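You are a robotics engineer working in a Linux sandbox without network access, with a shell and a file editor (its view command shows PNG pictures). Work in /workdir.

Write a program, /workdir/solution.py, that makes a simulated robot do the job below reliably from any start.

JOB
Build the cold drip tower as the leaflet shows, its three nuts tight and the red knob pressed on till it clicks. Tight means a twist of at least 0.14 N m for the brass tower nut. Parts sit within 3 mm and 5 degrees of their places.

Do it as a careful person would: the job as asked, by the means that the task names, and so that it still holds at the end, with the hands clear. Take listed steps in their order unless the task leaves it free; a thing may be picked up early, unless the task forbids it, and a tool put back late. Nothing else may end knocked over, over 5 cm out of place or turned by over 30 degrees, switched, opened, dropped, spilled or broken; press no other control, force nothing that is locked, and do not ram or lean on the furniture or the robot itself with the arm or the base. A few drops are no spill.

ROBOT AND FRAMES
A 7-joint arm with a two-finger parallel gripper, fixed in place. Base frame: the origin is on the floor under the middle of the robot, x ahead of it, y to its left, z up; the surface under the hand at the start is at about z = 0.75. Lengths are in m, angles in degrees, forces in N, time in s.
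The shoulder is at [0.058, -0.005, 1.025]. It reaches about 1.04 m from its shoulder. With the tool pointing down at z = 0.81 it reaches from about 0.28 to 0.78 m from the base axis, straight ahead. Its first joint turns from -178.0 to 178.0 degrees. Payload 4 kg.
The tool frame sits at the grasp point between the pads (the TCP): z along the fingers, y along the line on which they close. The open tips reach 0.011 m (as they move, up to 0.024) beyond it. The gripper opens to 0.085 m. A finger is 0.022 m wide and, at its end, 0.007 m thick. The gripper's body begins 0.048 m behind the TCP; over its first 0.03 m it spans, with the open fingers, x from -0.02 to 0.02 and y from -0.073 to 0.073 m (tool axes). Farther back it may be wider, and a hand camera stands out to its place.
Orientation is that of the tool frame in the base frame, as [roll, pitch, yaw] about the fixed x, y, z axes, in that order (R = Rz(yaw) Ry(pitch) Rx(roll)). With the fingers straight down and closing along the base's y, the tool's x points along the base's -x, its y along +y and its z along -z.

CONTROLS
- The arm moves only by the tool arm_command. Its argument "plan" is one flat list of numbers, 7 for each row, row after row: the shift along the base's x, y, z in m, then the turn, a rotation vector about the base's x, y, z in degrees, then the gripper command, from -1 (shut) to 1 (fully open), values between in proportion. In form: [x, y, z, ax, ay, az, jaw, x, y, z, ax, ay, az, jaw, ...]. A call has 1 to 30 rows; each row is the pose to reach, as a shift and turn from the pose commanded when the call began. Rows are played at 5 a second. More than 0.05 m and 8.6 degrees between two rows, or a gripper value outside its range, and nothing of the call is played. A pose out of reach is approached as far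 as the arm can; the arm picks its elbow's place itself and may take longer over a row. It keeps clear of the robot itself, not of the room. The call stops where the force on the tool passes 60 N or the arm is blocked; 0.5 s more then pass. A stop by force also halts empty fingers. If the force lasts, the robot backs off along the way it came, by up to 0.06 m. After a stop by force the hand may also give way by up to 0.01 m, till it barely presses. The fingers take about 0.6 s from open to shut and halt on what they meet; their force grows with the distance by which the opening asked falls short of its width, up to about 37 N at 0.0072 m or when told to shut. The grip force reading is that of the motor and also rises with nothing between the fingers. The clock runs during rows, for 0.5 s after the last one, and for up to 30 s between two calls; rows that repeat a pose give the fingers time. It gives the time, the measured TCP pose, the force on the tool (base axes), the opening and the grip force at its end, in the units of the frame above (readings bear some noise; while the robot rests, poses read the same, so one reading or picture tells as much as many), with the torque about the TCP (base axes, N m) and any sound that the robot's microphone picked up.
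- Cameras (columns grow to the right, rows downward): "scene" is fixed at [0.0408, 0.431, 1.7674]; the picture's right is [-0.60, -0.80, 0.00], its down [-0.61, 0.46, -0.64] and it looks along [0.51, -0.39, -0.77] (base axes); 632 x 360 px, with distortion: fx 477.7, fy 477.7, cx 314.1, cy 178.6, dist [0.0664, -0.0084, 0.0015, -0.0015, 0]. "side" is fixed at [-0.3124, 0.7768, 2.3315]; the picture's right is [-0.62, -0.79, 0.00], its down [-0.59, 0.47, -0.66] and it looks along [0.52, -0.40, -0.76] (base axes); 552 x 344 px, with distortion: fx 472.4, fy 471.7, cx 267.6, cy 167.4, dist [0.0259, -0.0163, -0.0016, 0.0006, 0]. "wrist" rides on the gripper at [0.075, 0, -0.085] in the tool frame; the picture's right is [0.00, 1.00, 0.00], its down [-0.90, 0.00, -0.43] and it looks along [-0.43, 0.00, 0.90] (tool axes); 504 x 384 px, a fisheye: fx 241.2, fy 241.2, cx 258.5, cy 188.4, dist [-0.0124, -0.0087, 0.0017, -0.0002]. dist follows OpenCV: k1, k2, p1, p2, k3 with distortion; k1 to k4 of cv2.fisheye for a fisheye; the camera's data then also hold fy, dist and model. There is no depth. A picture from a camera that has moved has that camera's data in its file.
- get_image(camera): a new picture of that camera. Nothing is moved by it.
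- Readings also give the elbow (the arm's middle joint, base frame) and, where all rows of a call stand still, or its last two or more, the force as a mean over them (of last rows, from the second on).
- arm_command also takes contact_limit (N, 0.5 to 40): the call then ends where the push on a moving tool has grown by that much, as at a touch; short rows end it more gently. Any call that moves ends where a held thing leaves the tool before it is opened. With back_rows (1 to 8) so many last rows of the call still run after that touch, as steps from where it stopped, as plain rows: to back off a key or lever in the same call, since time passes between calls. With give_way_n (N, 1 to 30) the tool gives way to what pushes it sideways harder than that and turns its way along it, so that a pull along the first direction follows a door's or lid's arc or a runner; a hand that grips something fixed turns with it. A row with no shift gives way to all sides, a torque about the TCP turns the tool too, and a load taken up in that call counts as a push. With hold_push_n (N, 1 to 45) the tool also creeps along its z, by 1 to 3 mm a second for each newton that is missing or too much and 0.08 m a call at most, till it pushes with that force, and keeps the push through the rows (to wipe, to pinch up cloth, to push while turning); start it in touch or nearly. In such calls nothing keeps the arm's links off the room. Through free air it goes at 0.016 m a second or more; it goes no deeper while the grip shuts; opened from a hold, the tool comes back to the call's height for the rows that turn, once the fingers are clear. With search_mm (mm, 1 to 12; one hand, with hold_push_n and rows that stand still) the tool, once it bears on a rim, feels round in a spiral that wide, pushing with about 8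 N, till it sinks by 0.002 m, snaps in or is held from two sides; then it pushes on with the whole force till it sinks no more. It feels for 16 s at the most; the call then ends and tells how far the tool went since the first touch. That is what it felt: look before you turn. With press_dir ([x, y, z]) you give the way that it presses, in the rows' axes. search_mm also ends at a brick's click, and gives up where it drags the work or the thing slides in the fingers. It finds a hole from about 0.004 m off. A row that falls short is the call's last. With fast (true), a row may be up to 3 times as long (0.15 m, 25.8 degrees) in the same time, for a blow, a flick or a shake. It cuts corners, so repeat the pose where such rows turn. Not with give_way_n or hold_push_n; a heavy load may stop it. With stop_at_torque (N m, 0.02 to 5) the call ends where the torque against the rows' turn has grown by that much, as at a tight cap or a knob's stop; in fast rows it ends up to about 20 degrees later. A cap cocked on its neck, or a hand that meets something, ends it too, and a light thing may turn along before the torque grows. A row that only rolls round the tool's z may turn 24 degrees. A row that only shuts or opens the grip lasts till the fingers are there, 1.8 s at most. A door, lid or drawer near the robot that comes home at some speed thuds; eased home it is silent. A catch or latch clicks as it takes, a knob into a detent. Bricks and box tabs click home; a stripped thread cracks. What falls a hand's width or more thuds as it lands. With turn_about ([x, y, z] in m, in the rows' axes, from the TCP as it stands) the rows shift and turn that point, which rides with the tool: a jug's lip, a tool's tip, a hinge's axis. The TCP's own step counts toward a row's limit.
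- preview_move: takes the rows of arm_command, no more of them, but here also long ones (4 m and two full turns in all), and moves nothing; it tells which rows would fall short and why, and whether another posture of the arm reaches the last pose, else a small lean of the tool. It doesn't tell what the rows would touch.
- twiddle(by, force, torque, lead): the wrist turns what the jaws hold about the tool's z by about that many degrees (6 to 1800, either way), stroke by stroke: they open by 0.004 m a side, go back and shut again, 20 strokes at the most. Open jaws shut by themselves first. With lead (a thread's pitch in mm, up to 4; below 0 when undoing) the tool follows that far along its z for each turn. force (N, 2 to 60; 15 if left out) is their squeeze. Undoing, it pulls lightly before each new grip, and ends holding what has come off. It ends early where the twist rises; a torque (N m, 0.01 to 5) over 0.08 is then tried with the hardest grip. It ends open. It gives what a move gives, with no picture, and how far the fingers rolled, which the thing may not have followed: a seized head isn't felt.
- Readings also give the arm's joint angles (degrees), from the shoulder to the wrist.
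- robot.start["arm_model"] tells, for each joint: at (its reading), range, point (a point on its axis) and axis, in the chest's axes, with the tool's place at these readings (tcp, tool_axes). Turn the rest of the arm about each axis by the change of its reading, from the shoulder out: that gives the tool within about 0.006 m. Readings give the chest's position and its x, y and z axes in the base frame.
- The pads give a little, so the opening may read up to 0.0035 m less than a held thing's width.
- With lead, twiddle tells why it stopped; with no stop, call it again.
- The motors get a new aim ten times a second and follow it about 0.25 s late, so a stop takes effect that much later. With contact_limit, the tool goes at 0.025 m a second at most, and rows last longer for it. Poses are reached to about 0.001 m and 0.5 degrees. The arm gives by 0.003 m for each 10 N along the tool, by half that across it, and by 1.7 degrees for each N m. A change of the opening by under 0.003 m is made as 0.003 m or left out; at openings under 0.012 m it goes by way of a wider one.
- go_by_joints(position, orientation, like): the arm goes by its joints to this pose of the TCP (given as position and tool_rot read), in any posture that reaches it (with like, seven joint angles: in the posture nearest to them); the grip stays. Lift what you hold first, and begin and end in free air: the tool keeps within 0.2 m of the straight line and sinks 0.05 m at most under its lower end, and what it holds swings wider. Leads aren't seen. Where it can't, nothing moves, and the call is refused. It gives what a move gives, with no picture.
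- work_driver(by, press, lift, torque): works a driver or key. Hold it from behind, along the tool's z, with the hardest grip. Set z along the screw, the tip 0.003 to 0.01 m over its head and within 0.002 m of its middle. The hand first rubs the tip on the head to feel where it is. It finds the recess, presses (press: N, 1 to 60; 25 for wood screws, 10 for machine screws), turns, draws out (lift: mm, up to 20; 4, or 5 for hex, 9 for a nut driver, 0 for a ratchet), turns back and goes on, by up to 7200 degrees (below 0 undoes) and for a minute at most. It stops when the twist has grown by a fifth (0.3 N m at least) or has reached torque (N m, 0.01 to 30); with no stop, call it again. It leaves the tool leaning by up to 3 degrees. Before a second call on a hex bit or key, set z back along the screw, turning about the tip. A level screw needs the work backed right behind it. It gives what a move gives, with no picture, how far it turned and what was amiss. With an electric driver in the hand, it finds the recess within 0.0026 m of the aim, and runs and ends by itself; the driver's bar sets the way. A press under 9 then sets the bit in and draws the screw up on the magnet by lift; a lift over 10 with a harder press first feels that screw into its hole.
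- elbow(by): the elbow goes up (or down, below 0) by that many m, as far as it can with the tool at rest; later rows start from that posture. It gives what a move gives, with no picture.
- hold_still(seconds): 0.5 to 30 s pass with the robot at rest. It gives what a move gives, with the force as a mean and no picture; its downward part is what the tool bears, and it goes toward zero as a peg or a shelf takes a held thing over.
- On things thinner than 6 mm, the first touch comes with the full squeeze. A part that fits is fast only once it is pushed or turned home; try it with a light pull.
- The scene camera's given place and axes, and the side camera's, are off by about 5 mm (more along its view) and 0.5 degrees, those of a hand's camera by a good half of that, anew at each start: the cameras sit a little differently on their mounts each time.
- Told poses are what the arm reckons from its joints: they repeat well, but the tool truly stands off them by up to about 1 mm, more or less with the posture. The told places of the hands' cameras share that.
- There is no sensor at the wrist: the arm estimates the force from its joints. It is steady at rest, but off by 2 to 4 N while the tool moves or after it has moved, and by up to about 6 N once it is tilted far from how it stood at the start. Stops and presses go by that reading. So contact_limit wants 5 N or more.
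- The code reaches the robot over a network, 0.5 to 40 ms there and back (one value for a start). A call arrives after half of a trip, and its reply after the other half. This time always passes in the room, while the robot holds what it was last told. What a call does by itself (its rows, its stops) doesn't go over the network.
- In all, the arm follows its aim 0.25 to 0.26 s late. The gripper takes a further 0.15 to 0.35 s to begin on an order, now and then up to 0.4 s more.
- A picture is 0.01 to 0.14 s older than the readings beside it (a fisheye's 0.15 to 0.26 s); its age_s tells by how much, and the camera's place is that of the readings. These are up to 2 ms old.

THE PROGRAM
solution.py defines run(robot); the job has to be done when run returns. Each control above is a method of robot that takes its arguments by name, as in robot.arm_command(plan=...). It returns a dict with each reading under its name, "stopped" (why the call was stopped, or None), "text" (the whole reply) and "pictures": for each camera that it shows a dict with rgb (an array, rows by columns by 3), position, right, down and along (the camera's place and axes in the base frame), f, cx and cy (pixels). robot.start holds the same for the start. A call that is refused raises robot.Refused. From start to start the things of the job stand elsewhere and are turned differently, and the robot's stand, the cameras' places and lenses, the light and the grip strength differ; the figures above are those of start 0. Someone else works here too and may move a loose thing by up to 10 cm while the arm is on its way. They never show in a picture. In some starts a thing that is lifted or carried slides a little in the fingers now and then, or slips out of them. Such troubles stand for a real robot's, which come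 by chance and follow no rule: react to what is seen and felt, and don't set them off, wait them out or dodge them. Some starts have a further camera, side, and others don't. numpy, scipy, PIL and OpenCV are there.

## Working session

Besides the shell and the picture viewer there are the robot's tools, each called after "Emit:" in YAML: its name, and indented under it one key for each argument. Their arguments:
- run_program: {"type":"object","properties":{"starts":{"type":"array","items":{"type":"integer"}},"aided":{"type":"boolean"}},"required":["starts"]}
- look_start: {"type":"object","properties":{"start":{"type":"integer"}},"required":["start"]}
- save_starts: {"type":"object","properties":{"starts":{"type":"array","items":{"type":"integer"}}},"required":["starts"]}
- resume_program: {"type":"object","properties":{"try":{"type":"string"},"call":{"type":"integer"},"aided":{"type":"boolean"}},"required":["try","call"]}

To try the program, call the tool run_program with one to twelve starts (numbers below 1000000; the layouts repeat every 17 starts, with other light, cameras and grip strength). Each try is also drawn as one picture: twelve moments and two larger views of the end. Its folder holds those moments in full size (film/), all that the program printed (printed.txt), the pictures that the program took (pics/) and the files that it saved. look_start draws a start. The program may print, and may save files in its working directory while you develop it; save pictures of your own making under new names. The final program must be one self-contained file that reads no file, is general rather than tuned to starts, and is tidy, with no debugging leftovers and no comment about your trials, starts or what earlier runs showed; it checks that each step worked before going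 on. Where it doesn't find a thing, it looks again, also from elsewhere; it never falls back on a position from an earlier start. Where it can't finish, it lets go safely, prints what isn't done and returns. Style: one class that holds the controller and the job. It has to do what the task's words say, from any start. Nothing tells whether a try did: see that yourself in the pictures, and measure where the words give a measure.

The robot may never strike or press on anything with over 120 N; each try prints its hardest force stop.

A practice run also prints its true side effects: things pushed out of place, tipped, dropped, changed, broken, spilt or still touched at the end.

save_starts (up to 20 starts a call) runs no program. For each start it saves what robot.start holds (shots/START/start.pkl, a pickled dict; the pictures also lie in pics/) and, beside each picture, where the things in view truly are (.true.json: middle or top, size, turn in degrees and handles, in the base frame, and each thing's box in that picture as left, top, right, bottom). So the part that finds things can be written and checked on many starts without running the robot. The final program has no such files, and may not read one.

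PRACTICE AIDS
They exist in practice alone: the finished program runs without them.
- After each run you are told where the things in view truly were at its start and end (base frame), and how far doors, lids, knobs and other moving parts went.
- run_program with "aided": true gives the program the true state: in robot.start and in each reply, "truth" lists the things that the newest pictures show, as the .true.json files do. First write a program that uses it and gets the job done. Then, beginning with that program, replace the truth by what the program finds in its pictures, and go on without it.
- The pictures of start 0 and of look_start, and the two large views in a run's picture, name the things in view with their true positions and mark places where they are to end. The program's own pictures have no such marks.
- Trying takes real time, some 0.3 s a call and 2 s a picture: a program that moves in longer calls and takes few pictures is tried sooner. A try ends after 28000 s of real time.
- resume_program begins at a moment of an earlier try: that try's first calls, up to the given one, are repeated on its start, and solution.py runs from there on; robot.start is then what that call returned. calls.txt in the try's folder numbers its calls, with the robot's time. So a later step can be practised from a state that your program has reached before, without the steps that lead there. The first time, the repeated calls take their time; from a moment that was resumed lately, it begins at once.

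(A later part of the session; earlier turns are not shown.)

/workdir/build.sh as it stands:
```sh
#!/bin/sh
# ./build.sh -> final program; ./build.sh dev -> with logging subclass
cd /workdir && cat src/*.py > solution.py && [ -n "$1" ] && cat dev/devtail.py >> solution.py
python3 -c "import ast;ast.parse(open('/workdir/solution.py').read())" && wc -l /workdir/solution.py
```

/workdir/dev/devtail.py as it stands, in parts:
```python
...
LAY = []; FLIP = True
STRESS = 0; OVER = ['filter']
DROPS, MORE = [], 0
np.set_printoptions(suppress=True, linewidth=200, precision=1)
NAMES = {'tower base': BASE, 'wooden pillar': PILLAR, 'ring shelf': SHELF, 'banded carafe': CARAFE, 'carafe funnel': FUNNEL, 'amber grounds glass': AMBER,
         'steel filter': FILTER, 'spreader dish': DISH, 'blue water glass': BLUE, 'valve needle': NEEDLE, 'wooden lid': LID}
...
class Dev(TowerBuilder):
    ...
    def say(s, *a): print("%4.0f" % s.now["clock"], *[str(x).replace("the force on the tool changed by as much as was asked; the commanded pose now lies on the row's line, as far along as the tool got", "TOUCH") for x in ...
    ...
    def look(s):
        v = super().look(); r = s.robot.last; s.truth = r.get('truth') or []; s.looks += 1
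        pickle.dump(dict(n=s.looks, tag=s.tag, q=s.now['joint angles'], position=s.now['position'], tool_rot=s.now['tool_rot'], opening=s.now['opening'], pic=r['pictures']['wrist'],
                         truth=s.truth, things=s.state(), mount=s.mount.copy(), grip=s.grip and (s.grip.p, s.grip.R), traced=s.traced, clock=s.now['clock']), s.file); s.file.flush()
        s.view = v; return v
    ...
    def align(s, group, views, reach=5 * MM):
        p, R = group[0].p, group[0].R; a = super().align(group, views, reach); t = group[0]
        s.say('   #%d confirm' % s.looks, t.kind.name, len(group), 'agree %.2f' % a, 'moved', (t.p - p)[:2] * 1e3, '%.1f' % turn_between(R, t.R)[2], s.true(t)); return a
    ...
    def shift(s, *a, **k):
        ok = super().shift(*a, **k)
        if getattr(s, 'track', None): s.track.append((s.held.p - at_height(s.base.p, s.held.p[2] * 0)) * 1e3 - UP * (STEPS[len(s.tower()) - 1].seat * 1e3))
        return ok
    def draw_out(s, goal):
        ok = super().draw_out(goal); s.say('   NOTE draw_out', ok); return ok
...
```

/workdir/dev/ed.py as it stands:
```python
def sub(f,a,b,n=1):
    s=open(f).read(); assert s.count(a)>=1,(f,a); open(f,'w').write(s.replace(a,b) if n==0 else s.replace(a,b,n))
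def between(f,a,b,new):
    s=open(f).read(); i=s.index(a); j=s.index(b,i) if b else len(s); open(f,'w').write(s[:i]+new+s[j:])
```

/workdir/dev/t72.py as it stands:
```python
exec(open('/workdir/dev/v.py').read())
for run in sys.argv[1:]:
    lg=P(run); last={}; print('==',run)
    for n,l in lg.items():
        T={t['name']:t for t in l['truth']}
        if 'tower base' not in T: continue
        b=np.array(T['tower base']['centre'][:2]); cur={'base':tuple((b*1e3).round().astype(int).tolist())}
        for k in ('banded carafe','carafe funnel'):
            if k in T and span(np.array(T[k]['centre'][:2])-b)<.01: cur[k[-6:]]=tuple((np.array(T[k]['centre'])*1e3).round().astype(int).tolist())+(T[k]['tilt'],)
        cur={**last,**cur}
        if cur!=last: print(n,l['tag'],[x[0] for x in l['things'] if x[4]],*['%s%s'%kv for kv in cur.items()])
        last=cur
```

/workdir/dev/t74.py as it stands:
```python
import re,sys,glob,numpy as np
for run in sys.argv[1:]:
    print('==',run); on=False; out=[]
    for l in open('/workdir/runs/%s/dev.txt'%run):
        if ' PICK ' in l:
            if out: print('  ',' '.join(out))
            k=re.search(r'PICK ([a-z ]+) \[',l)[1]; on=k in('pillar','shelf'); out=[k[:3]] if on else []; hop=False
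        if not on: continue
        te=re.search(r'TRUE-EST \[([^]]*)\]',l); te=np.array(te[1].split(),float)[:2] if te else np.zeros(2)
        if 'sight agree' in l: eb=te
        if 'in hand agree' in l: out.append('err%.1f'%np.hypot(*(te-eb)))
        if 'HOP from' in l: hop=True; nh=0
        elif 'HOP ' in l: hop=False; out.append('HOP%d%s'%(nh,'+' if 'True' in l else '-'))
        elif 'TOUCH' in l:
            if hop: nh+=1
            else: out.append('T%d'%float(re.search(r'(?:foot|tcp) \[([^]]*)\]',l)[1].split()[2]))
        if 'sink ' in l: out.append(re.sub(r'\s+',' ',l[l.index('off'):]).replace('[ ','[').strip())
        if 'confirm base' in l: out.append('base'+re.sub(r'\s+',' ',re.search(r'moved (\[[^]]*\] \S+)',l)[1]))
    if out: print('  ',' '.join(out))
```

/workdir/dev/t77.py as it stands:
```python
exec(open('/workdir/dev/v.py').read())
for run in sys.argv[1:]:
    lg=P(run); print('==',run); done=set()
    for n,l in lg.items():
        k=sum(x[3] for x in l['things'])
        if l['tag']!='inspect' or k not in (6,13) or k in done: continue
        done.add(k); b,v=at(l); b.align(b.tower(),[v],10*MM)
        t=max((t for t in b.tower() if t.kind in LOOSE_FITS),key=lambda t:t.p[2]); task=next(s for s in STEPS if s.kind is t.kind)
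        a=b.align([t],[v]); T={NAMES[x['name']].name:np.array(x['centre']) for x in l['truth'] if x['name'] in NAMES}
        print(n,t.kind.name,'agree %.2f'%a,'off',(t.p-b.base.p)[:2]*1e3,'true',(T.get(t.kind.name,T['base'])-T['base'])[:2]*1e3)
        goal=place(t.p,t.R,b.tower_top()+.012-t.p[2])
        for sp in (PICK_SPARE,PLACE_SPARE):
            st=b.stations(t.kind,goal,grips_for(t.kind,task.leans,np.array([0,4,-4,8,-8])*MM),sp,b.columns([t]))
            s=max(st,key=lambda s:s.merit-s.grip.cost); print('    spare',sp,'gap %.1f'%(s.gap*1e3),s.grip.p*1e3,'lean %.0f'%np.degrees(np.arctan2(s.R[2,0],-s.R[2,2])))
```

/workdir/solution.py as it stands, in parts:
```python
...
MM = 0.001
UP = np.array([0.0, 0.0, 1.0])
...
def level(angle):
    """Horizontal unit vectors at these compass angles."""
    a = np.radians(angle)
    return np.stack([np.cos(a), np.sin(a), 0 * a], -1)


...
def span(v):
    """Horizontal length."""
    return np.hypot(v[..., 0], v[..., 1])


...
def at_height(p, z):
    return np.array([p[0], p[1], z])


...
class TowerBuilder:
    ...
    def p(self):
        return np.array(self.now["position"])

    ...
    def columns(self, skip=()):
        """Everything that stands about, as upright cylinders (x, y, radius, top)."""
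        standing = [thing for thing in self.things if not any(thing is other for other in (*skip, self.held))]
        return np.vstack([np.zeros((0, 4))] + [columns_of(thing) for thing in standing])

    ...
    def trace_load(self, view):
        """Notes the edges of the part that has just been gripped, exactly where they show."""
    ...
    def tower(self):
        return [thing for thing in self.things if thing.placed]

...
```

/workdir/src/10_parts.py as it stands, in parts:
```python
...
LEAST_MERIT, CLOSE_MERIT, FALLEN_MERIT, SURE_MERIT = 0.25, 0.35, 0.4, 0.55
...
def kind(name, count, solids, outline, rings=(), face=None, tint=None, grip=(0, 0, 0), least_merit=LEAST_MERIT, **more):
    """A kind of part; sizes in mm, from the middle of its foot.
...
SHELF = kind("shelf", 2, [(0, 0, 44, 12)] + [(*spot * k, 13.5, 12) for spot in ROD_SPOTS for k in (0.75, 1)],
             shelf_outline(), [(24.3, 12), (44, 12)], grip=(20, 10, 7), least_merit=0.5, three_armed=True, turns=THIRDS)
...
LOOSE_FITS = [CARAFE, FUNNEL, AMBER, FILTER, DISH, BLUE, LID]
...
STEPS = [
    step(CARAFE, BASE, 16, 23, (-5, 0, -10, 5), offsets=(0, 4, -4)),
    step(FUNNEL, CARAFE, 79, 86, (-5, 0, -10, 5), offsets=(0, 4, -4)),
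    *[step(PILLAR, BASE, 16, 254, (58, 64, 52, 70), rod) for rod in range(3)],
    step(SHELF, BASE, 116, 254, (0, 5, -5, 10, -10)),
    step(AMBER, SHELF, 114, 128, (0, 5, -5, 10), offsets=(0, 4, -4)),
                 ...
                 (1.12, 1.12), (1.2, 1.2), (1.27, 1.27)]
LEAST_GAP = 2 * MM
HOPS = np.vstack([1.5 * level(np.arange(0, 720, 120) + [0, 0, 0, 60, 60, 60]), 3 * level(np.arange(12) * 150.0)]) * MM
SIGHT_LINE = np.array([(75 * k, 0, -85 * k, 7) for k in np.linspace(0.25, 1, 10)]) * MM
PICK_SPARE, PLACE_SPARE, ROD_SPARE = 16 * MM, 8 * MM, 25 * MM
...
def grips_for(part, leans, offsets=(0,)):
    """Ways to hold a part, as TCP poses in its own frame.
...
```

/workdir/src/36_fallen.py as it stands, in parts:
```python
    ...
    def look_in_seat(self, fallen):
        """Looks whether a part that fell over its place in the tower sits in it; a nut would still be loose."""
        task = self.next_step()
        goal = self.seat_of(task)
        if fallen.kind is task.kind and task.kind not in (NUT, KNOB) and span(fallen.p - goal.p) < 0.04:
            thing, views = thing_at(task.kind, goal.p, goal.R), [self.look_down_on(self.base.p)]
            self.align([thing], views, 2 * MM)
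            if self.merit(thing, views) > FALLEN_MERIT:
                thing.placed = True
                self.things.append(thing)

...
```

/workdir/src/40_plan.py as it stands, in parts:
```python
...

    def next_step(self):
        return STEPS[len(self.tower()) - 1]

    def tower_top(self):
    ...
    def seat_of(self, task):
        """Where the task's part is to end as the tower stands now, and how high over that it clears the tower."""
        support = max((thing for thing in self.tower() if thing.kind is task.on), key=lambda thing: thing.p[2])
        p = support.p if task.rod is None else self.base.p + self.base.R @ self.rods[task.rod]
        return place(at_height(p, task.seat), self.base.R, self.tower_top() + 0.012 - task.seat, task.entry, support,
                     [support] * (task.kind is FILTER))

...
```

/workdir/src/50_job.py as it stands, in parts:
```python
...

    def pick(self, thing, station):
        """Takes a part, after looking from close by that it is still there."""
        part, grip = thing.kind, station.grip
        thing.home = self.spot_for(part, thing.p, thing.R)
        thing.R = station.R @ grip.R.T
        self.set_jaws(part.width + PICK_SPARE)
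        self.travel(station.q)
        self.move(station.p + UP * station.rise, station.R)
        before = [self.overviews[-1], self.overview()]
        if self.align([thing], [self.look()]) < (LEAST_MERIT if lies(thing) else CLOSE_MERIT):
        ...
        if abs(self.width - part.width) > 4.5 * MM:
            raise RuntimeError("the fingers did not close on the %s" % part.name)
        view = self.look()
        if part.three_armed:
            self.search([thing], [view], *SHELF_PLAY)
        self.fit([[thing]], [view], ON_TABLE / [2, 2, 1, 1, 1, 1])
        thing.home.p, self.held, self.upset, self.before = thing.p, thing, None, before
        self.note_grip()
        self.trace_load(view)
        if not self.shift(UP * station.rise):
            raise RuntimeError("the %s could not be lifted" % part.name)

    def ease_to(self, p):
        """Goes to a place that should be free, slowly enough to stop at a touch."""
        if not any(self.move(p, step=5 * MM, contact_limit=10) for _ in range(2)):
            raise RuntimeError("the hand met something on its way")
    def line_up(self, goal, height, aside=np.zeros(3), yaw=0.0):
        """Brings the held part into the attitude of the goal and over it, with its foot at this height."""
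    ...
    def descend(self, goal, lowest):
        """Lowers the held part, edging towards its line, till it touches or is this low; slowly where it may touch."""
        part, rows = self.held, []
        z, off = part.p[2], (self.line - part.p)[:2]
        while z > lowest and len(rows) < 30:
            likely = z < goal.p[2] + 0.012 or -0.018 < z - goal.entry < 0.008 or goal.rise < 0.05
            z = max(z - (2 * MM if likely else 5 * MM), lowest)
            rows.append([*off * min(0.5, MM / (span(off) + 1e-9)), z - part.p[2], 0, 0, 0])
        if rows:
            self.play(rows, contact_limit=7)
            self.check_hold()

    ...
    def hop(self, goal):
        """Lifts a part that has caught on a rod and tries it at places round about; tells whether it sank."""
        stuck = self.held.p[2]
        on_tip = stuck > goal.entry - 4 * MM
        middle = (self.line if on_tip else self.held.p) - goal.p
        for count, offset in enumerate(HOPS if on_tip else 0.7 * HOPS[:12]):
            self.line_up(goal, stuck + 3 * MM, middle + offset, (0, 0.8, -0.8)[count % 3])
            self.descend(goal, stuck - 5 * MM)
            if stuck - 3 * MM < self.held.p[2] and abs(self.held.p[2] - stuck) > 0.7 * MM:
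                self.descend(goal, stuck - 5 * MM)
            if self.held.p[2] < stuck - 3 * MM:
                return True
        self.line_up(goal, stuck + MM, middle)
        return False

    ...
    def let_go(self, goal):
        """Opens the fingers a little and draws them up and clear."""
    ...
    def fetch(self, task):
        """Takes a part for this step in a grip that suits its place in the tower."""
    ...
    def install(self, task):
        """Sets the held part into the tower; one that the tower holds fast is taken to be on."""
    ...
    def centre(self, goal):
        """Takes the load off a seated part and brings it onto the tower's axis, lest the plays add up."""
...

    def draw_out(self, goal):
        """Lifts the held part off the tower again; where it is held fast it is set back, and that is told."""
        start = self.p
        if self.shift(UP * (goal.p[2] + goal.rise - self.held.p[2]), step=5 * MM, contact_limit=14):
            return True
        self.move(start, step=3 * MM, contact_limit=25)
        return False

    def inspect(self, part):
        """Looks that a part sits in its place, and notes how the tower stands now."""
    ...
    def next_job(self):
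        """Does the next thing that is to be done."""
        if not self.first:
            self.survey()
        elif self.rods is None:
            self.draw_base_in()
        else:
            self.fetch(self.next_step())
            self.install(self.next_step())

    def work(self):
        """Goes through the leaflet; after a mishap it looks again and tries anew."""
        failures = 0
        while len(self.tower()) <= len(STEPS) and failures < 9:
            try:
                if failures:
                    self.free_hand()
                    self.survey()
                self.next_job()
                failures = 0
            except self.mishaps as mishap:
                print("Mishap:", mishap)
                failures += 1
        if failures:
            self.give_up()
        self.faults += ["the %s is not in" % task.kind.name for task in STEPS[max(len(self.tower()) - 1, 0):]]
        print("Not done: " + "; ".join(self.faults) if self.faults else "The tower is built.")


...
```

```bash
cd /workdir && sed -i 's/b,v=at(l);/b,v=at(l); b.room[:]=1;/' dev/t77.py && python3 dev/t77.py 040_start10 040_start102 040_start54 039_start104
```

```text
== 040_start10
59 funnel agree 0.78 off [ 1.53 -2.8 ] true [ 2. -2.]
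    spare 0.016 gap 8.6 [-6.73 -0.   29.62] lean -5
    spare 0.008 gap 8.6 [-6.73 -0.   29.62] lean -5
116 dish agree 0.75 off [ 0.85 -0.3 ] true [1. 0.]
    spare 0.016 gap 12.0 [-3.19  0.   24.53] lean 15
    spare 0.008 gap 12.0 [-3.19  0.   24.53] lean 15
== 040_start102
54 funnel agree 0.80 off [ 0.55 -0.08] true [ 1. -1.]
    spare 0.016 gap 9.4 [-2.74 -0.   29.27] lean -5
    spare 0.008 gap 9.5 [-2.74 -0.   29.27] lean -5
126 dish agree 0.71 off [ 0.38 -0.37] true [0. 0.]
    spare 0.016 gap 12.0 [ 8.    0.   23.34] lean 0
    spare 0.008 gap 12.0 [ 8.    0.   23.34] lean 0
== 040_start54
53 funnel agree 0.83 off [-0.08 -2.19] true [ 0. -2.]
    spare 0.016 gap 8.6 [-2.74 -0.   29.27] lean -5
    spare 0.008 gap 8.6 [-2.74 -0.   29.27] lean -5
111 dish agree 0.82 off [ 0.13 -0.04] true [1. 0.]
    spare 0.016 gap 12.0 [ 8.    0.   23.34] lean -0
    spare 0.008 gap 12.0 [ 8.    0.   23.34] lean -0
== 039_start104
60 funnel agree 0.84 off [2.86 1.71] true [3. 1.]
    spare 0.016 gap 8.9 [-6.73 -0.   29.62] lean -5
    spare 0.008 gap 8.9 [-6.73 -0.   29.62] lean -5
105 dish agree 0.76 off [1.12 0.72] true [1. 1.]
    spare 0.016 gap 12.0 [-3.19  0.   24.53] lean 15
    spare 0.008 gap 12.0 [-3.19  0.   24.53] lean 15
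```

```bash
cd /workdir && cp -r src old/src_040 && python3 - <<'E'
import sys; sys.path.insert(0,'dev')
from ed import *
J='src/50_job.py'
sub(J,'''    def pick(self, thing, station):
        """Takes a part, after looking from close by that it is still there."""''','''    def grasp(self, thing, station):
        """Grips a part, after looking from close by that it is still there."""''')
sub(J,'''        self.trace_load(view)
        if not self.shift(UP * station.rise):
            raise RuntimeError("the %s could not be lifted" % part.name)
''','''        self.trace_load(view)

    def pick(self, thing, station):
        self.grasp(thing, station)
        if not self.shift(UP * station.rise):
            raise RuntimeError("the %s could not be lifted" % thing.kind.name)
''')
sub(J,'''        z, off = part.p[2], (self.line - part.p)[:2]
''','''        z, off = part.p[2], (self.line - part.p)[:2] * (part.p[2] > goal.entry - 0.018)
''')
between(J,'''        stuck = self.held.p[2]
        on_tip''','''            self.descend(goal, stuck - 5 * MM)''','''        stuck, middle = self.held.p[2], self.line - goal.p
        near, far = (1.5 * MM, 3 * MM) if stuck > goal.entry - 4 * MM else (MM, 1.3 * MM)
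        for count, way in enumerate(HOP_WAYS):
            self.line_up(goal, stuck + 3 * MM, middle + way * (near if count < 6 else far), (0, 0.8, -0.8)[count % 3])
''')
sub('src/10_parts.py','HOPS = np.vstack([1.5 * level(np.arange(0, 720, 120) + [0, 0, 0, 60, 60, 60]), 3 * level(np.arange(12) * 150.0)]) * MM','HOP_WAYS = level(np.r_[0, 120, 240, 60, 180, 300, np.arange(12) * 150.0])')
sub(J,'''    def draw_out(self, goal):''','''    def true_up(self):
        """Centres the topmost loose part anew if the work on the rods has shaken it off the tower's axis."""
        thing = max((thing for thing in self.tower() if thing.kind in LOOSE_FITS), key=lambda thing: thing.p[2])
        if self.align([thing], [self.look()]) < CLOSE_MERIT or span(thing.p - self.base.p) < 1.7 * MM:
            return
        task = next(task for task in STEPS if task.kind is thing.kind)
        goal = self.seat_of(task)
        stations = self.stations(thing.kind, goal, grips_for(task.kind, task.leans, task.offsets), PICK_SPARE,
                                 self.columns([thing]))
        station = max(stations, key=lambda station: station.merit - station.grip.cost)
        if station.gap > 5 * MM:
            self.grasp(thing, station)
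            thing.home = goal
            self.centre(goal)
            goal.p = at_height(thing.p, task.seat)
            self.inspect(self.let_go(goal))

    def draw_out(self, goal):''')
sub(J,'''            self.fetch(self.next_step())
            self.install(self.next_step())
''','''            task, *later = self.steps_left()
            self.fetch(task)
            self.install(task)
            if later and later[0].kind is SHELF:
                self.true_up()
''')
sub(J,'while len(self.tower()) <= len(STEPS) and failures < 9:','while self.steps_left() and failures < 9:')
sub(J,'for task in STEPS[max(len(self.tower()) - 1, 0):]]','for task in self.steps_left()]')
sub('src/40_plan.py','''    def next_step(self):
        return STEPS[len(self.tower()) - 1]
''','''    def steps_left(self):
        wanted, placed = [task.kind.name for task in STEPS], [thing.kind.name for thing in self.tower()]
        return [task for i, task in enumerate(STEPS) if wanted[:i + 1].count(wanted[i]) > placed.count(wanted[i])]
''')
sub('src/36_fallen.py','task = self.next_step()','task = self.steps_left()[0]')
D='dev/devtail.py'
sub(D,"OVER = ['filter']","OVER = []")
sub(D,"    def draw_out(s, goal):","""    def true_up(s):
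        s.tag = 'trueup'; s.say('TRUEUP'); super().true_up(); s.say('TRUEUP end', *['%s %s' % (t.kind.name, (t.p - s.base.p)[:2] * 1e3) for t in s.tower() if t.kind in LOOSE_FITS])
    def draw_out(s, goal):""")
sub(D," - UP * (STEPS[len(s.tower()) - 1].seat * 1e3))"," - UP * (next(x for x in STEPS if x.kind is s.held.kind).seat * 1e3))")
E
grep -n "HOPS\|next_step" src/*.py dev/devtail.py; ./build.sh && awk 'length>120' solution.py; cat dev/t50.py | head -30
```

```text
1785 /workdir/solution.py
exec(open('/workdir/dev/v.py').read())
log=P('031_start1'); last=log[max(log)]
b,v=at(last); views=[see(b,l) for l in log.values()]
b.things=[t for t in b.things]
print([(t.kind.name) for t in b.things])
b.base=[t for t in b.things if t.kind is BASE][0]
b.things+= [t for t in truth(last['truth']) if t.kind not in (BASE,PILLAR)]
b.find_rack(views); b.things.append(b.rack); b.map_table(views); b.first=Record(views=views,things=list(b.things),bare=b.bare&b.top); b.surveys=1
for part in (NUT,FILTER,KNOB,SHELF,PILLAR,NEEDLE,CARAFE):
    for tilt in (0,*part.tilts):
        t=resting(part,np.array([.35,-.62,TABLE]),TABLE,tilt,40.); b.things.append(t); t0=time.time()
        for k,spot in enumerate(b.spots_for(t,())):
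            c=b.choose_move(t,spot)
            if c: break
        print(part.name,tilt,k,c and (c[1].gap*1e3,np.degrees(c[1].q).round(),c[1].grip.p*1e3),'%.1fs'%(time.time()-t0)); b.forget(t)
t0=time.time()
for t in b.readings(NUT,np.array([.35,-.62,TABLE]),b.nearest(views,np.array([.35,-.62,TABLE]),3)): print(t.merit,tilt_of(t))
print(time.time()-t0)
```

```bash
cd /workdir && python3 - <<'E'
import sys; sys.path.insert(0,'dev')
from ed import *
sub('src/50_job.py','span(thing.p - self.base.p) < 1.7 * MM','span(thing.p - self.base.p) < MOST_OFF_AXIS')
sub('src/10_parts.py','LEAST_GAP = 2 * MM\n','LEAST_GAP, MOST_OFF_AXIS = 2 * MM, 2.5 * MM\n')
sub('dev/devtail.py','DROPS, MORE = [], 0\n','DROPS, MORE = [], 0\nMOST_OFF_AXIS = 0.3 * MM\n')
E
./build.sh dev; sed -n 1,10p dev/devtail.py; df -h /workdir | tail -1
```

```text
1963 /workdir/solution.py


import pickle, time, traceback
FULL = False
LAY = []; FLIP = True
STRESS = 0; OVER = []
DROPS, MORE = [], 0
MOST_OFF_AXIS = 0.3 * MM
np.set_printoptions(suppress=True, linewidth=200, precision=1)
NAMES = {'tower base': BASE, 'wooden pillar': PILLAR, 'ring shelf': SHELF, 'banded carafe': CARAFE, 'carafe funnel': FUNNEL, 'amber grounds glass': AMBER,
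/dev/vda        252G  4.3G   77G   6% /
```

Emit:
run_program:
  starts: [10,64,104,54]
  aided: true

```text
start 10: the program ran to its end; ended at 1124 s after 875 calls; force stops 0; side effects: none; picture: runs/041_start10/film.png
truly, at the start (base frame, m): tower base middle [0.484, -0.436, 0.877], turned -128.0 degrees; wooden pillar middle [0.608, -0.149, 0.81], turned -157.0 degrees; wooden pillar middle [0.628, -0.197, 0.81], turned -157.0 degrees; wooden pillar middle [0.561, -0.168, 0.81], turned -157.0 degrees; ring shelf middle [0.697, -0.055, 0.756], turned 34.0 degrees; wooden pillar middle [0.582, -0.216, 0.81], turned -157.0 degrees; wooden pillar middle [0.515, -0.188, 0.81], turned -157.0 degrees; wooden pillar middle [0.535, -0.236, 0.81], turned -157.0 degrees; ring shelf middle [0.802, -0.331, 0.756], turned 0.0 degrees; banded carafe middle [0.319, -0.492, 0.785], turned -124.0 degrees; carafe funnel middle [0.164, -0.629, 0.758], turned 166.0 degrees; amber grounds glass middle [0.326, -0.708, 0.781], turned -104.0 degrees; steel filter middle [0.339, -0.602, 0.777], turned -121.0 degrees; spreader dish middle [0.027, -0.639, 0.757], turned 107.0 degrees; blue water glass middle [0.232, -0.767, 0.789], turned 167.0 degrees; valve needle middle [0.481, -0.23, 0.812], turned -157.0 degrees
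truly, at the end (base frame, m): tower base middle [0.48, -0.397, 0.877], turned -113.0 degrees; wooden pillar middle [0.472, -0.335, 0.816], turned -156.0 degrees; wooden pillar middle [0.472, -0.335, 0.928], turned -175.0 degrees; wooden pillar middle [0.431, -0.434, 0.816], turned -149.0 degrees; ring shelf middle [0.479, -0.382, 0.872], turned 7.0 degrees; wooden pillar middle [0.431, -0.434, 0.928], turned 175.0 degrees; wooden pillar middle [0.538, -0.42, 0.816], turned 149.0 degrees; wooden pillar middle [0.538, -0.42, 0.928], turned -175.0 degrees; ring shelf middle [0.479, -0.381, 0.984], turned 7.0 degrees; banded carafe middle [0.481, -0.398, 0.801], turned -147.0 degrees; carafe funnel middle [0.481, -0.397, 0.837], turned 165.0 degrees; amber grounds glass middle [0.481, -0.397, 0.895], turned -136.0 degrees; steel filter middle [0.481, -0.396, 0.895], turned -78.0 degrees; spreader dish middle [0.481, -0.397, 0.93], turned 169.0 degrees; blue water glass middle [0.481, -0.398, 1.009], turned -160.0 degrees; valve needle middle [0.481, -0.398, 1.024], turned -170.0 degrees
The tower is built.

start 64: the program ran to its end; ended at 1870 s after 1272 calls; force stops 0; side effects: none; picture: runs/041_start64/film.png
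truly, at the start (base frame, m): tower base middle [0.487, -0.002, 0.877], turned 0.0 degrees; wooden pillar middle [0.423, 0.268, 0.81], turned -78.0 degrees; wooden pillar middle [0.474, 0.279, 0.81], turned -78.0 degrees; wooden pillar middle [0.433, 0.219, 0.81], turned -78.0 degrees; ring shelf middle [0.398, 0.429, 0.756], turned -98.0 degrees; wooden pillar middle [0.484, 0.23, 0.81], turned -78.0 degrees; wooden pillar middle [0.443, 0.17, 0.81], turned -78.0 degrees; wooden pillar middle [0.494, 0.181, 0.81], turned -78.0 degrees; ring shelf middle [0.792, 0.229, 0.756], turned 21.0 degrees; banded carafe middle [0.731, -0.12, 0.785], turned -57.0 degrees; carafe funnel middle [0.564, -0.205, 0.758], turned -97.0 degrees; amber grounds glass middle [0.466, -0.27, 0.781], turned 125.0 degrees; steel filter middle [0.554, -0.483, 0.777], turned 108.0 degrees; spreader dish middle [0.573, -0.344, 0.757], turned 30.0 degrees; blue water glass middle [0.696, -0.427, 0.789], turned -74.0 degrees; valve needle middle [0.479, 0.129, 0.812], turned -78.0 degrees
truly, at the end (base frame, m): tower base middle [0.487, -0.002, 0.877], turned -1.0 degrees; wooden pillar middle [0.541, -0.033, 0.816], turned -17.0 degrees; wooden pillar middle [0.54, -0.034, 0.928], turned -86.0 degrees; wooden pillar middle [0.489, 0.06, 0.816], turned -99.0 degrees; ring shelf middle [0.501, -0.01, 0.872], turned -121.0 degrees; wooden pillar middle [0.488, 0.06, 0.928], turned -62.0 degrees; wooden pillar middle [0.433, -0.033, 0.816], turned -121.0 degrees; wooden pillar middle [0.433, -0.032, 0.928], turned -59.0 degrees; ring shelf middle [0.488, 0.013, 0.984], turned -1.0 degrees; banded carafe middle [0.488, -0.001, 0.801], turned -177.0 degrees; carafe funnel middle [0.488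, -0.001, 0.837], turned -3.0 degrees; amber grounds glass middle [0.488, -0.003, 0.895], turned -175.0 degrees; steel filter middle [0.487, -0.002, 0.895], turned -130.0 degrees; spreader dish middle [0.487, -0.002, 0.93], turned 74.0 degrees; blue water glass middle [0.488, -0.002, 1.009], turned 0.0 degrees; valve needle middle [0.488, -0.002, 1.024], turned -41.0 degrees
Mishap: stopped in row 3: the held thing left the tool; the commanded pose is now the measured one
Mishap: stopped in row 3: the held thing left the tool; the commanded pose is now the measured one
Mishap: no knob is to be had
The tower is built.

start 104: the program ran to its end; ended at 1212 s after 934 calls; force stops 0; side effects: none; picture: runs/041_start104/film.png
truly, at the start (base frame, m): tower base middle [0.747, 0.028, 0.877], turned -111.0 degrees; wooden pillar middle [0.487, 0.226, 0.81], turned -75.0 degrees; wooden pillar middle [0.537, 0.24, 0.81], turned -75.0 degrees; wooden pillar middle [0.5, 0.178, 0.81], turned -75.0 degrees; ring shelf middle [0.589, 0.352, 0.756], turned 4.0 degrees; wooden pillar middle [0.55, 0.191, 0.81], turned -75.0 degrees; wooden pillar middle [0.513, 0.13, 0.81], turned -75.0 degrees; wooden pillar middle [0.563, 0.143, 0.81], turned -75.0 degrees; ring shelf middle [0.833, 0.229, 0.756], turned 171.0 degrees; banded carafe middle [0.425, -0.127, 0.785], turned -85.0 degrees; carafe funnel middle [0.567, -0.035, 0.758], turned 65.0 degrees; amber grounds glass middle [0.722, -0.182, 0.781], turned 13.0 degrees; steel filter middle [0.454, -0.377, 0.777], turned -158.0 degrees; spreader dish middle [0.461, -0.462, 0.757], turned 90.0 degrees; blue water glass middle [0.674, -0.452, 0.789], turned -4.0 degrees; valve needle middle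 [0.55, 0.09, 0.812], turned -75.0 degrees
truly, at the end (base frame, m): tower base middle [0.629, -0.038, 0.877], turned -125.0 degrees; wooden pillar middle [0.679, -0.073, 0.816], turned -27.0 degrees; wooden pillar middle [0.573, -0.065, 0.928], turned -109.0 degrees; wooden pillar middle [0.572, -0.064, 0.816], turned -104.0 degrees; ring shelf middle [0.63, -0.022, 0.872], turned -5.0 degrees; wooden pillar middle [0.634, 0.024, 0.928], turned -111.0 degrees; wooden pillar middle [0.634, 0.024, 0.816], turned -140.0 degrees; wooden pillar middle [0.68, -0.073, 0.928], turned -129.0 degrees; ring shelf middle [0.615, -0.045, 0.984], turned 115.0 degrees; banded carafe middle [0.63, -0.037, 0.801], turned -39.0 degrees; carafe funnel middle [0.631, -0.037, 0.837], turned 99.0 degrees; amber grounds glass middle [0.629, -0.038, 0.895], turned 54.0 degrees; steel filter middle [0.629, -0.036, 0.895], turned -87.0 degrees; spreader dish middle [0.629, -0.037, 0.93], turned 105.0 degrees; blue water glass middle [0.629, -0.038, 1.009], turned 26.0 degrees; valve needle middle [0.629, -0.038, 1.024], turned -89.0 degrees
The tower is built.

start 54: the program ran to its end; ended at 1231 s after 914 calls; force stops 0; side effects: none; picture: runs/041_start54/film.png
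truly, at the start (base frame, m): tower base middle [0.478, -0.418, 0.877], turned -127.0 degrees; wooden pillar middle [0.569, -0.108, 0.81], turned -172.0 degrees; wooden pillar middle [0.576, -0.159, 0.81], turned -172.0 degrees; wooden pillar middle [0.519, -0.114, 0.81], turned -172.0 degrees; ring shelf middle [0.808, -0.222, 0.756], turned -49.0 degrees; wooden pillar middle [0.526, -0.166, 0.81], turned -172.0 degrees; wooden pillar middle [0.47, -0.121, 0.81], turned -172.0 degrees; wooden pillar middle [0.477, -0.173, 0.81], turned -172.0 degrees; ring shelf middle [0.686, -0.351, 0.756], turned 118.0 degrees; banded carafe middle [0.31, -0.245, 0.785], turned 167.0 degrees; carafe funnel middle [0.221, -0.337, 0.758], turned 75.0 degrees; amber grounds glass middle [0.237, -0.584, 0.781], turned 2.0 degrees; steel filter middle [0.322, -0.627, 0.777], turned 22.0 degrees; spreader dish middle [0.155, -0.636, 0.757], turned -134.0 degrees; blue water glass middle [0.188, -0.818, 0.789], turned 36.0 degrees; valve needle middle [0.426, -0.153, 0.812], turned -172.0 degrees
truly, at the end (base frame, m): tower base middle [0.479, -0.385, 0.877], turned -122.0 degrees; wooden pillar middle [0.481, -0.322, 0.928], turned 120.0 degrees; wooden pillar middle [0.48, -0.323, 0.816], turned 92.0 degrees; wooden pillar middle [0.532, -0.417, 0.928], turned 116.0 degrees; ring shelf middle [0.492, -0.393, 0.984], turned -122.0 degrees; wooden pillar middle [0.424, -0.414, 0.816], turned 131.0 degrees; wooden pillar middle [0.424, -0.414, 0.928], turned 111.0 degrees; wooden pillar middle [0.531, -0.417, 0.816], turned 16.0 degrees; ring shelf middle [0.479, -0.37, 0.872], turned -2.0 degrees; banded carafe middle [0.478, -0.385, 0.801], turned 120.0 degrees; carafe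 funnel middle [0.478, -0.385, 0.837], turned 6.0 degrees; amber grounds glass middle [0.479, -0.385, 0.895], turned -5.0 degrees; steel filter middle [0.479, -0.386, 0.895], turned 11.0 degrees; spreader dish middle [0.479, -0.385, 0.93], turned -132.0 degrees; blue water glass middle [0.48, -0.385, 1.009], turned 49.0 degrees; valve needle middle [0.48, -0.385, 1.024], turned 126.0 degrees
Mishap: the funnel is not where it was seen
The tower is built.
```

```bash
cd /workdir; python3 dev/t74.py 041_start10 041_start64 041_start104 041_start54 | cut -c1-160; grep -h "TRUEUP end" runs/041_*/dev.txt | cut -c1-150; python3 dev/t72.py 041_start104 041_start64 | cut -c1-150
```

```text
== 041_start10
   pil err0.9 T989 off [0.5 0.3 -0.2] F [-2.5 -0.1 6.7] base[ 0.2 -0.5] 0.1
   pil err0.9 T989 off [0.4 0.1 -0.3] F [-2.8 0.6 6.2] base[ 0.4 -0.3] -0.3
   pil err1.2 T989 T765 off [-0.1 -0.3 -0.4] F [-1. -0.6 2.4] base[ 0.8 -0.1] -0.3 base[-0.3 0.1] 0.0
   she err0.7 T989 T988 HOP2+ T865 off [-0.2 0. -0.1] F [-0.8 0.9 1.7] base[ 0.4 -0.2] 0.5
   pil err1.7 T1003 T989 off [0. 0. -0.7] F [-2.7 -0.3 4.5] base[0. 0.3] -0.2
   pil err1.1 T877 off [-0.6 0.1 -0.1] F [-3.8 -1.9 1.4] base[-0.2 -0.4] -0.3
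   pil err1.0 T989 T989 HOP1+ off [-0.1 0.7 -0.6] F [-0.2 -0.7 5.4] base[-0.1 -0.4] 0.2 base[0.1 0.5] -0.0
   she err1.4 T990 off [0.1 -0.3 0.2] F [-3.2 -1.5 5.9] base[0.2 0. ] 0.2
== 041_start64
   pil err0.8 T998 T998 HOP10+ T983 off [-0.1 -1. -4.4] F [2.8 -0.5 0.3] base[-0.1 -0.6] -0.5
   pil err0.8 T766 off [0.2 0.1 0.1] F [2.5 -1.7 -0.9] base[0.7 0.4] -0.4
   pil err0.8 T766 off [-0.2 -0.3 -0. ] F [1.2 -0.6 0. ] base[-0.1 -0. ] -0.2 err1.6 base[ 0.1 -0.1] 0.1
   she err0.3 T989 T866 off [0. 0.1 -0. ] F [0. 1.8 0.3] base[ 0.2 -0.3] -0.3
   pil err1.7 T1003 off [0. -0.1 -0.3] F [-1. -0.3 5.7] base[-0.2 -0.2] 0.0
   pil err0.7 T1003 T1003 HOP4+ T877 off [-1. 0.1 -0.7] F [2. -1.5 -0.7] base[-0.4 -0.5] 0.1
   pil err1.8 T1003 T1004 HOP2+ T877 off [0.3 -1.4 -0.4] F [2.2 -1.4 0.2] base[-0.2 -0.7] -0.0 base[-0.5 -0.1] -0.1
   she err0.5 off [0.9 0.1 -0. ] F [0.2 0. 5.9] base[0.6 0.1] 0.3
== 041_start104
   pil err0.3 T990 T990 HOP6+ T920 T876 T852 T839 T833 T823 T818 T812 T810 T797 T791 T788 T785 T778 T773 T769 T766 off [-0.8 -0.6 0.9] F [4.7 -2.9 1.7] base[-1.
   pil err0.8 off [0.7 -0.1 -0.2] F [-1.8 -3.4 7.5] base[ 0.1 -0.1] -0.2
   pil err0.6 T989 off [-0.5 0.4 -0.5] F [-1.2 -1.3 9.8] base[-0.4 0.2] 0.2 err1.0 base[0.2 0.3] -0.1
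   she err0.6 T866 off [0.5 0.4 0.1] F [0.1 -1.6 3.7] base[-0.1 0.4] 0.1
   pil err0.4 off [0.5 -0.5 -0.1] F [-2.2 -2.6 7.9] base[-0.1 -0.1] -0.2
   pil err0.8 T989 T900 T878 off [-0. -0.5 0. ] F [-0.2 -2. 1.1] base[-0. -0.2] 0.2
   pil err0.9 T877 off [0.4 -0.3 -0.1] F [0.3 -1.4 2.7] base[ 0.2 -0.1] -0.0 base[-0.4 0.2] 0.0
   she err0.2 T977 off [-0. -0.1 -0.2] F [-0.2 -2.1 1.6] base[0. 0.2] -0.1
== 041_start54
   pil err0.9 T1004 T990 off [0.3 -0.1 0.6] F [1.3 0.2 8.2] base[ 0. -0.6] -0.2
   pil err0.2 off [-0.2 -0.5 -0.2] F [1.3 0.9 4.6] base[ 0.2 -0.2] 0.1
   pil err0.4 T766 off [-0.4 0.4 0.1] F [1.8 0.6 1.3] base[ 0.4 -0.1] -0.2 err0.6 base[ 0. -0.] -0.0
   she err0.6 off [0.3 -0.4 -0. ] F [-1.9 2.2 5.9] base[ 0.8 -0.2] 0.1
   pil err0.6 T989 off [-0.1 1.1 -0.3] F [-1.4 0.9 5.6] base[-0. 0.] 0.3
   pil err0.4 T1003 T1003 HOP0+ off [-0.3 0.9 -0.5] F [-0.4 1.9 7.3] base[0.1 0.3] -0.4
   pil err0.3 off [0.6 0. -0.3] F [-0.7 2.7 5.4] base[0.4 0. ] -0.1
   she err0.9 T989 off [0. -0.2 -0.2] F [-0.7 0.3 5. ] base[ 0.2 -0.2] -0.0
 500 TRUEUP end funnel [ 0.9 -0.5] carafe [ 0.6 -0.4]
 829 TRUEUP end dish [ 0.5 -0.1] funnel [ 0.9 -0.3] carafe [ 0.7 -0.2] amber glass [ 0.3 -0.5] filter [ 1.6 -0.1]
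 585 TRUEUP end funnel [0.4 0.6] carafe [-0.4  0.2]
 913 TRUEUP end dish [-0.5  0.2] funnel [0.3 0.8] amber glass [0.3 0.3] carafe [-0.5  0.3] filter [0.7 1.6]
 608 TRUEUP end carafe [ 0.3 -0.1] funnel [-0.3 -0.6]
 918 TRUEUP end carafe [ 0. -0.] dish [ 0.2 -0.1] funnel [-0.6 -0.5] amber glass [ 0.8 -0.3] filter [ 0.9 -1.5]
1099 TRUEUP end funnel [0.6 0.8] carafe [0.1 0.3]
1490 TRUEUP end dish [-0.5 -0.1] funnel [0.5 0.9] amber glass [ 0.7 -0.1] filter [0.7 0.9] carafe [0.  0.4]
== 041_start104
1 survey [] base(747, 28)
25 drag [] base(629, -38)
32 held ['carafe'] base(629, -38) carafe(627, -39, 1051, 0)
33 held ['carafe'] base(629, -38) carafe(630, -37, 801, 0)
34 held ['carafe'] base(629, -38) carafe(628, -38, 802, 0)
35 inspect [] base(629, -38) carafe(628, -38, 801, 0)
40 held ['funnel'] base(629, -38) carafe(628, -38, 801, 0) funnel(628, -38, 1024, 0)
41 held ['funnel'] base(629, -38) carafe(629, -38, 801, 0) funnel(630, -37, 839, 0)
42 inspect [] base(629, -38) carafe(629, -38, 801, 0) funnel(629, -38, 838, 1)
48 inspect [] base(629, -38) carafe(627, -37, 801, 0) funnel(626, -37, 837, 0)
64 trueup [] base(629, -38) carafe(627, -37, 801, 0) funnel(627, -37, 838, 0)
66 trueup ['funnel'] base(629, -38) carafe(629, -37, 801, 0) funnel(630, -38, 838, 0)
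67 inspect [] base(629, -38) carafe(629, -37, 801, 0) funnel(630, -38, 837, 0)
106 inspect [] base(629, -38) carafe(630, -37, 801, 0) funnel(630, -37, 837, 0)
130 inspect [] base(629, -38) carafe(630, -37, 801, 0) funnel(631, -37, 837, 0)
== 041_start64
1 survey [] base(487, -2)
83 held ['carafe'] base(487, -2) carafe(488, -2, 1051, 0)
84 held ['carafe'] base(487, -2) carafe(489, -1, 801, 0)
85 held ['carafe'] base(487, -2) carafe(487, -1, 802, 0)
86 inspect [] base(487, -2) carafe(487, -1, 801, 0)
91 held ['funnel'] base(487, -2) carafe(487, -1, 801, 0) funnel(488, 0, 1024, 0)
92 held ['funnel'] base(487, -2) carafe(488, -1, 801, 0) funnel(488, 0, 838, 0)
93 inspect [] base(487, -2) carafe(488, -1, 801, 0) funnel(488, 0, 837, 0)
99 inspect [] base(487, -2) carafe(488, -2, 801, 0) funnel(488, -1, 837, 0)
111 inspect [] base(487, -2) carafe(489, -1, 801, 0) funnel(489, 0, 837, 0)
115 trueup [] base(487, -2) carafe(489, -1, 801, 0) funnel(490, -1, 837, 0)
117 trueup ['funnel'] base(487, -2) carafe(488, -1, 801, 0) funnel(488, -1, 838, 0)
118 inspect [] base(487, -2) carafe(488, -1, 801, 0) funnel(488, -1, 837, 0)
153 inspect [] base(487, -2) carafe(489, -1, 801, 0) funnel(488, -1, 837, 0)
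159 inspect [] base(487, -2) carafe(488, -1, 801, 0) funnel(488, -1, 837, 0)
```

```bash
cd /workdir && grep -n "MISHAP\|FALLEN\|LOOKFOR\|readings\|NOTE\|changed\|SURVEY\|left the tool" runs/041_start64/dev.txt | cut -c1-220
```

```text
1:   0 SURVEY from #1
10: 147       > stopped in row 3: the held thing left the tool foot [ 731.4 -118.8  810.1] F [-0.8  0.1 -0.3] w52.6
11: 147 MISHAP stopped in row 3: the held thing left the tool; the commanded pose is now the measured one
12: 150 SURVEY from #21
15: 203    FALLEN ('carafe', array([ 731., -119.,  810.])) from #34
16: 203       changed [ 780. -172.] [ 756. -102.] [700. -66.] [ 252. -512.] [ 732. -154.]
21: 254       > stopped in row 3: the held thing left the tool foot [ 735.3 -123.5  809.2] F [-2.1  1.1  0.2] w11.9
22: 254 MISHAP stopped in row 3: the held thing left the tool; the commanded pose is now the measured one
23: 257 SURVEY from #37
27: 319    FALLEN ('carafe', array([ 735., -123.,  809.])) from #50
28: 319    LOOKFOR ['carafe'] [ 639.5 -152.8] from #50
29: 366       readings carafe 2s | 0.08 t0 h0 [ 678. -142.  785.] | 0.42 t90 h-164 [ 666. -143.  782.]
30: 366    FALLEN found carafe merit 0.42 yaw -164 [ 665.6 -143.   781.9] tilt 90.0 TRUE-EST [-1.6 -1.   0.1] tilt 90
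31: 366    NOTE in seat False 0.5823158451926832
32: 366       changed [ 734. -128.] [710. -84.] [ 778. -162.] [ 700. -166.] [ 676. -122.]
33: 366    LOOKFOR ['carafe', 'knob'] [ 734. -128.] from #53
36: 409       readings carafe 1s | 0.09 t0 h0 [ 689. -131.  785.] | 0.14 t90 h-165 [ 695. -129.  782.]
37: 409       readings knob 0s | -0.02 t0 h0 [ 690. -152.  757.] | 0.13 t90 h108 [ 690. -155.  760.] | 0.02 t180 h-0 [ 690. -153.  757.]
38: 409    LOOKFOR ['carafe', 'knob'] [710. -84.] from #56
40: 486       readings carafe 2s | 0.03 t0 h0 [ 671. -127.  785.] | 0.16 t90 h-165 [ 695. -130.  782.]
41: 486       readings knob 1s | -0.15 t0 h0 [ 702. -128.  757.] | -0.22 t90 h179 [ 672. -114.  760.] | -0.01 t180 h-0 [ 704. -126.  757.]
42: 486    LOOKFOR ['carafe', 'knob'] [ 735.2 -123.4] from #60
43: 531       readings carafe 2s | 0.09 t0 h0 [740. -89. 785.] | 0.12 t90 h-163 [ 694. -129.  782.]
44: 531       readings knob 1s | -0.04 t0 h0 [ 689. -153.  757.] | 0.11 t90 h110 [ 689. -155.  760.] | -0.06 t180 h0 [ 692. -106.  757.]
45: 531    LOOKFOR ['carafe', 'knob'] [ 778. -162.] from #63
49: 557       readings carafe 1s
50: 557       readings knob 1s
51: 557    LOOKFOR ['carafe', 'knob'] [ 700. -166.] from #66
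54: 613       readings carafe 2s | 0.08 t0 h0 [ 666. -139.  785.] | 0.47 t90 h-163 [ 663. -142.  782.]
55: 613       readings knob 1s | 0.03 t0 h0 [ 685. -131.  757.] | 0.11 t90 h-154 [ 662. -165.  760.] | 0.10 t180 h0 [ 663. -166.  757.]
56: 613    FALLEN found carafe merit 0.47 yaw -163 [ 663.2 -141.6  781.9] tilt 90.0 TRUE-EST [ 0.8 -2.4  0.1] tilt 90
57: 613    LOOKFOR ['carafe', 'knob'] [ 676. -122.] from #70
60: 656       readings carafe 2s | 0.06 t0 h0 [ 631. -158.  785.] | 0.58 t90 h-164 [ 664. -144.  782.]
61: 656       readings knob 1s | 0.16 t0 h0 [ 649. -160.  757.] | 0.18 t90 h-161 [ 653. -167.  760.] | -0.01 t180 h0 [ 647. -124.  757.]
62: 656    FALLEN found carafe merit 0.58 yaw -164 [ 663.8 -143.8  781.9] tilt 90.0 TRUE-EST [ 0.2 -0.2  0.1] tilt 90
64: 656    NOTE restage carafe tilt 90
78: 715    NOTE restaged True tilt 0 [ 412.2 -432.2  750. ]
399:1753 MISHAP no knob is to be had
400:1756 SURVEY from #216
403:1816    FALLEN None from #230
404:1816       changed [ 750. -332.] [ 722. -374.] [ 694. -314.] [ 606. -266.] [ 626. -220.]
```

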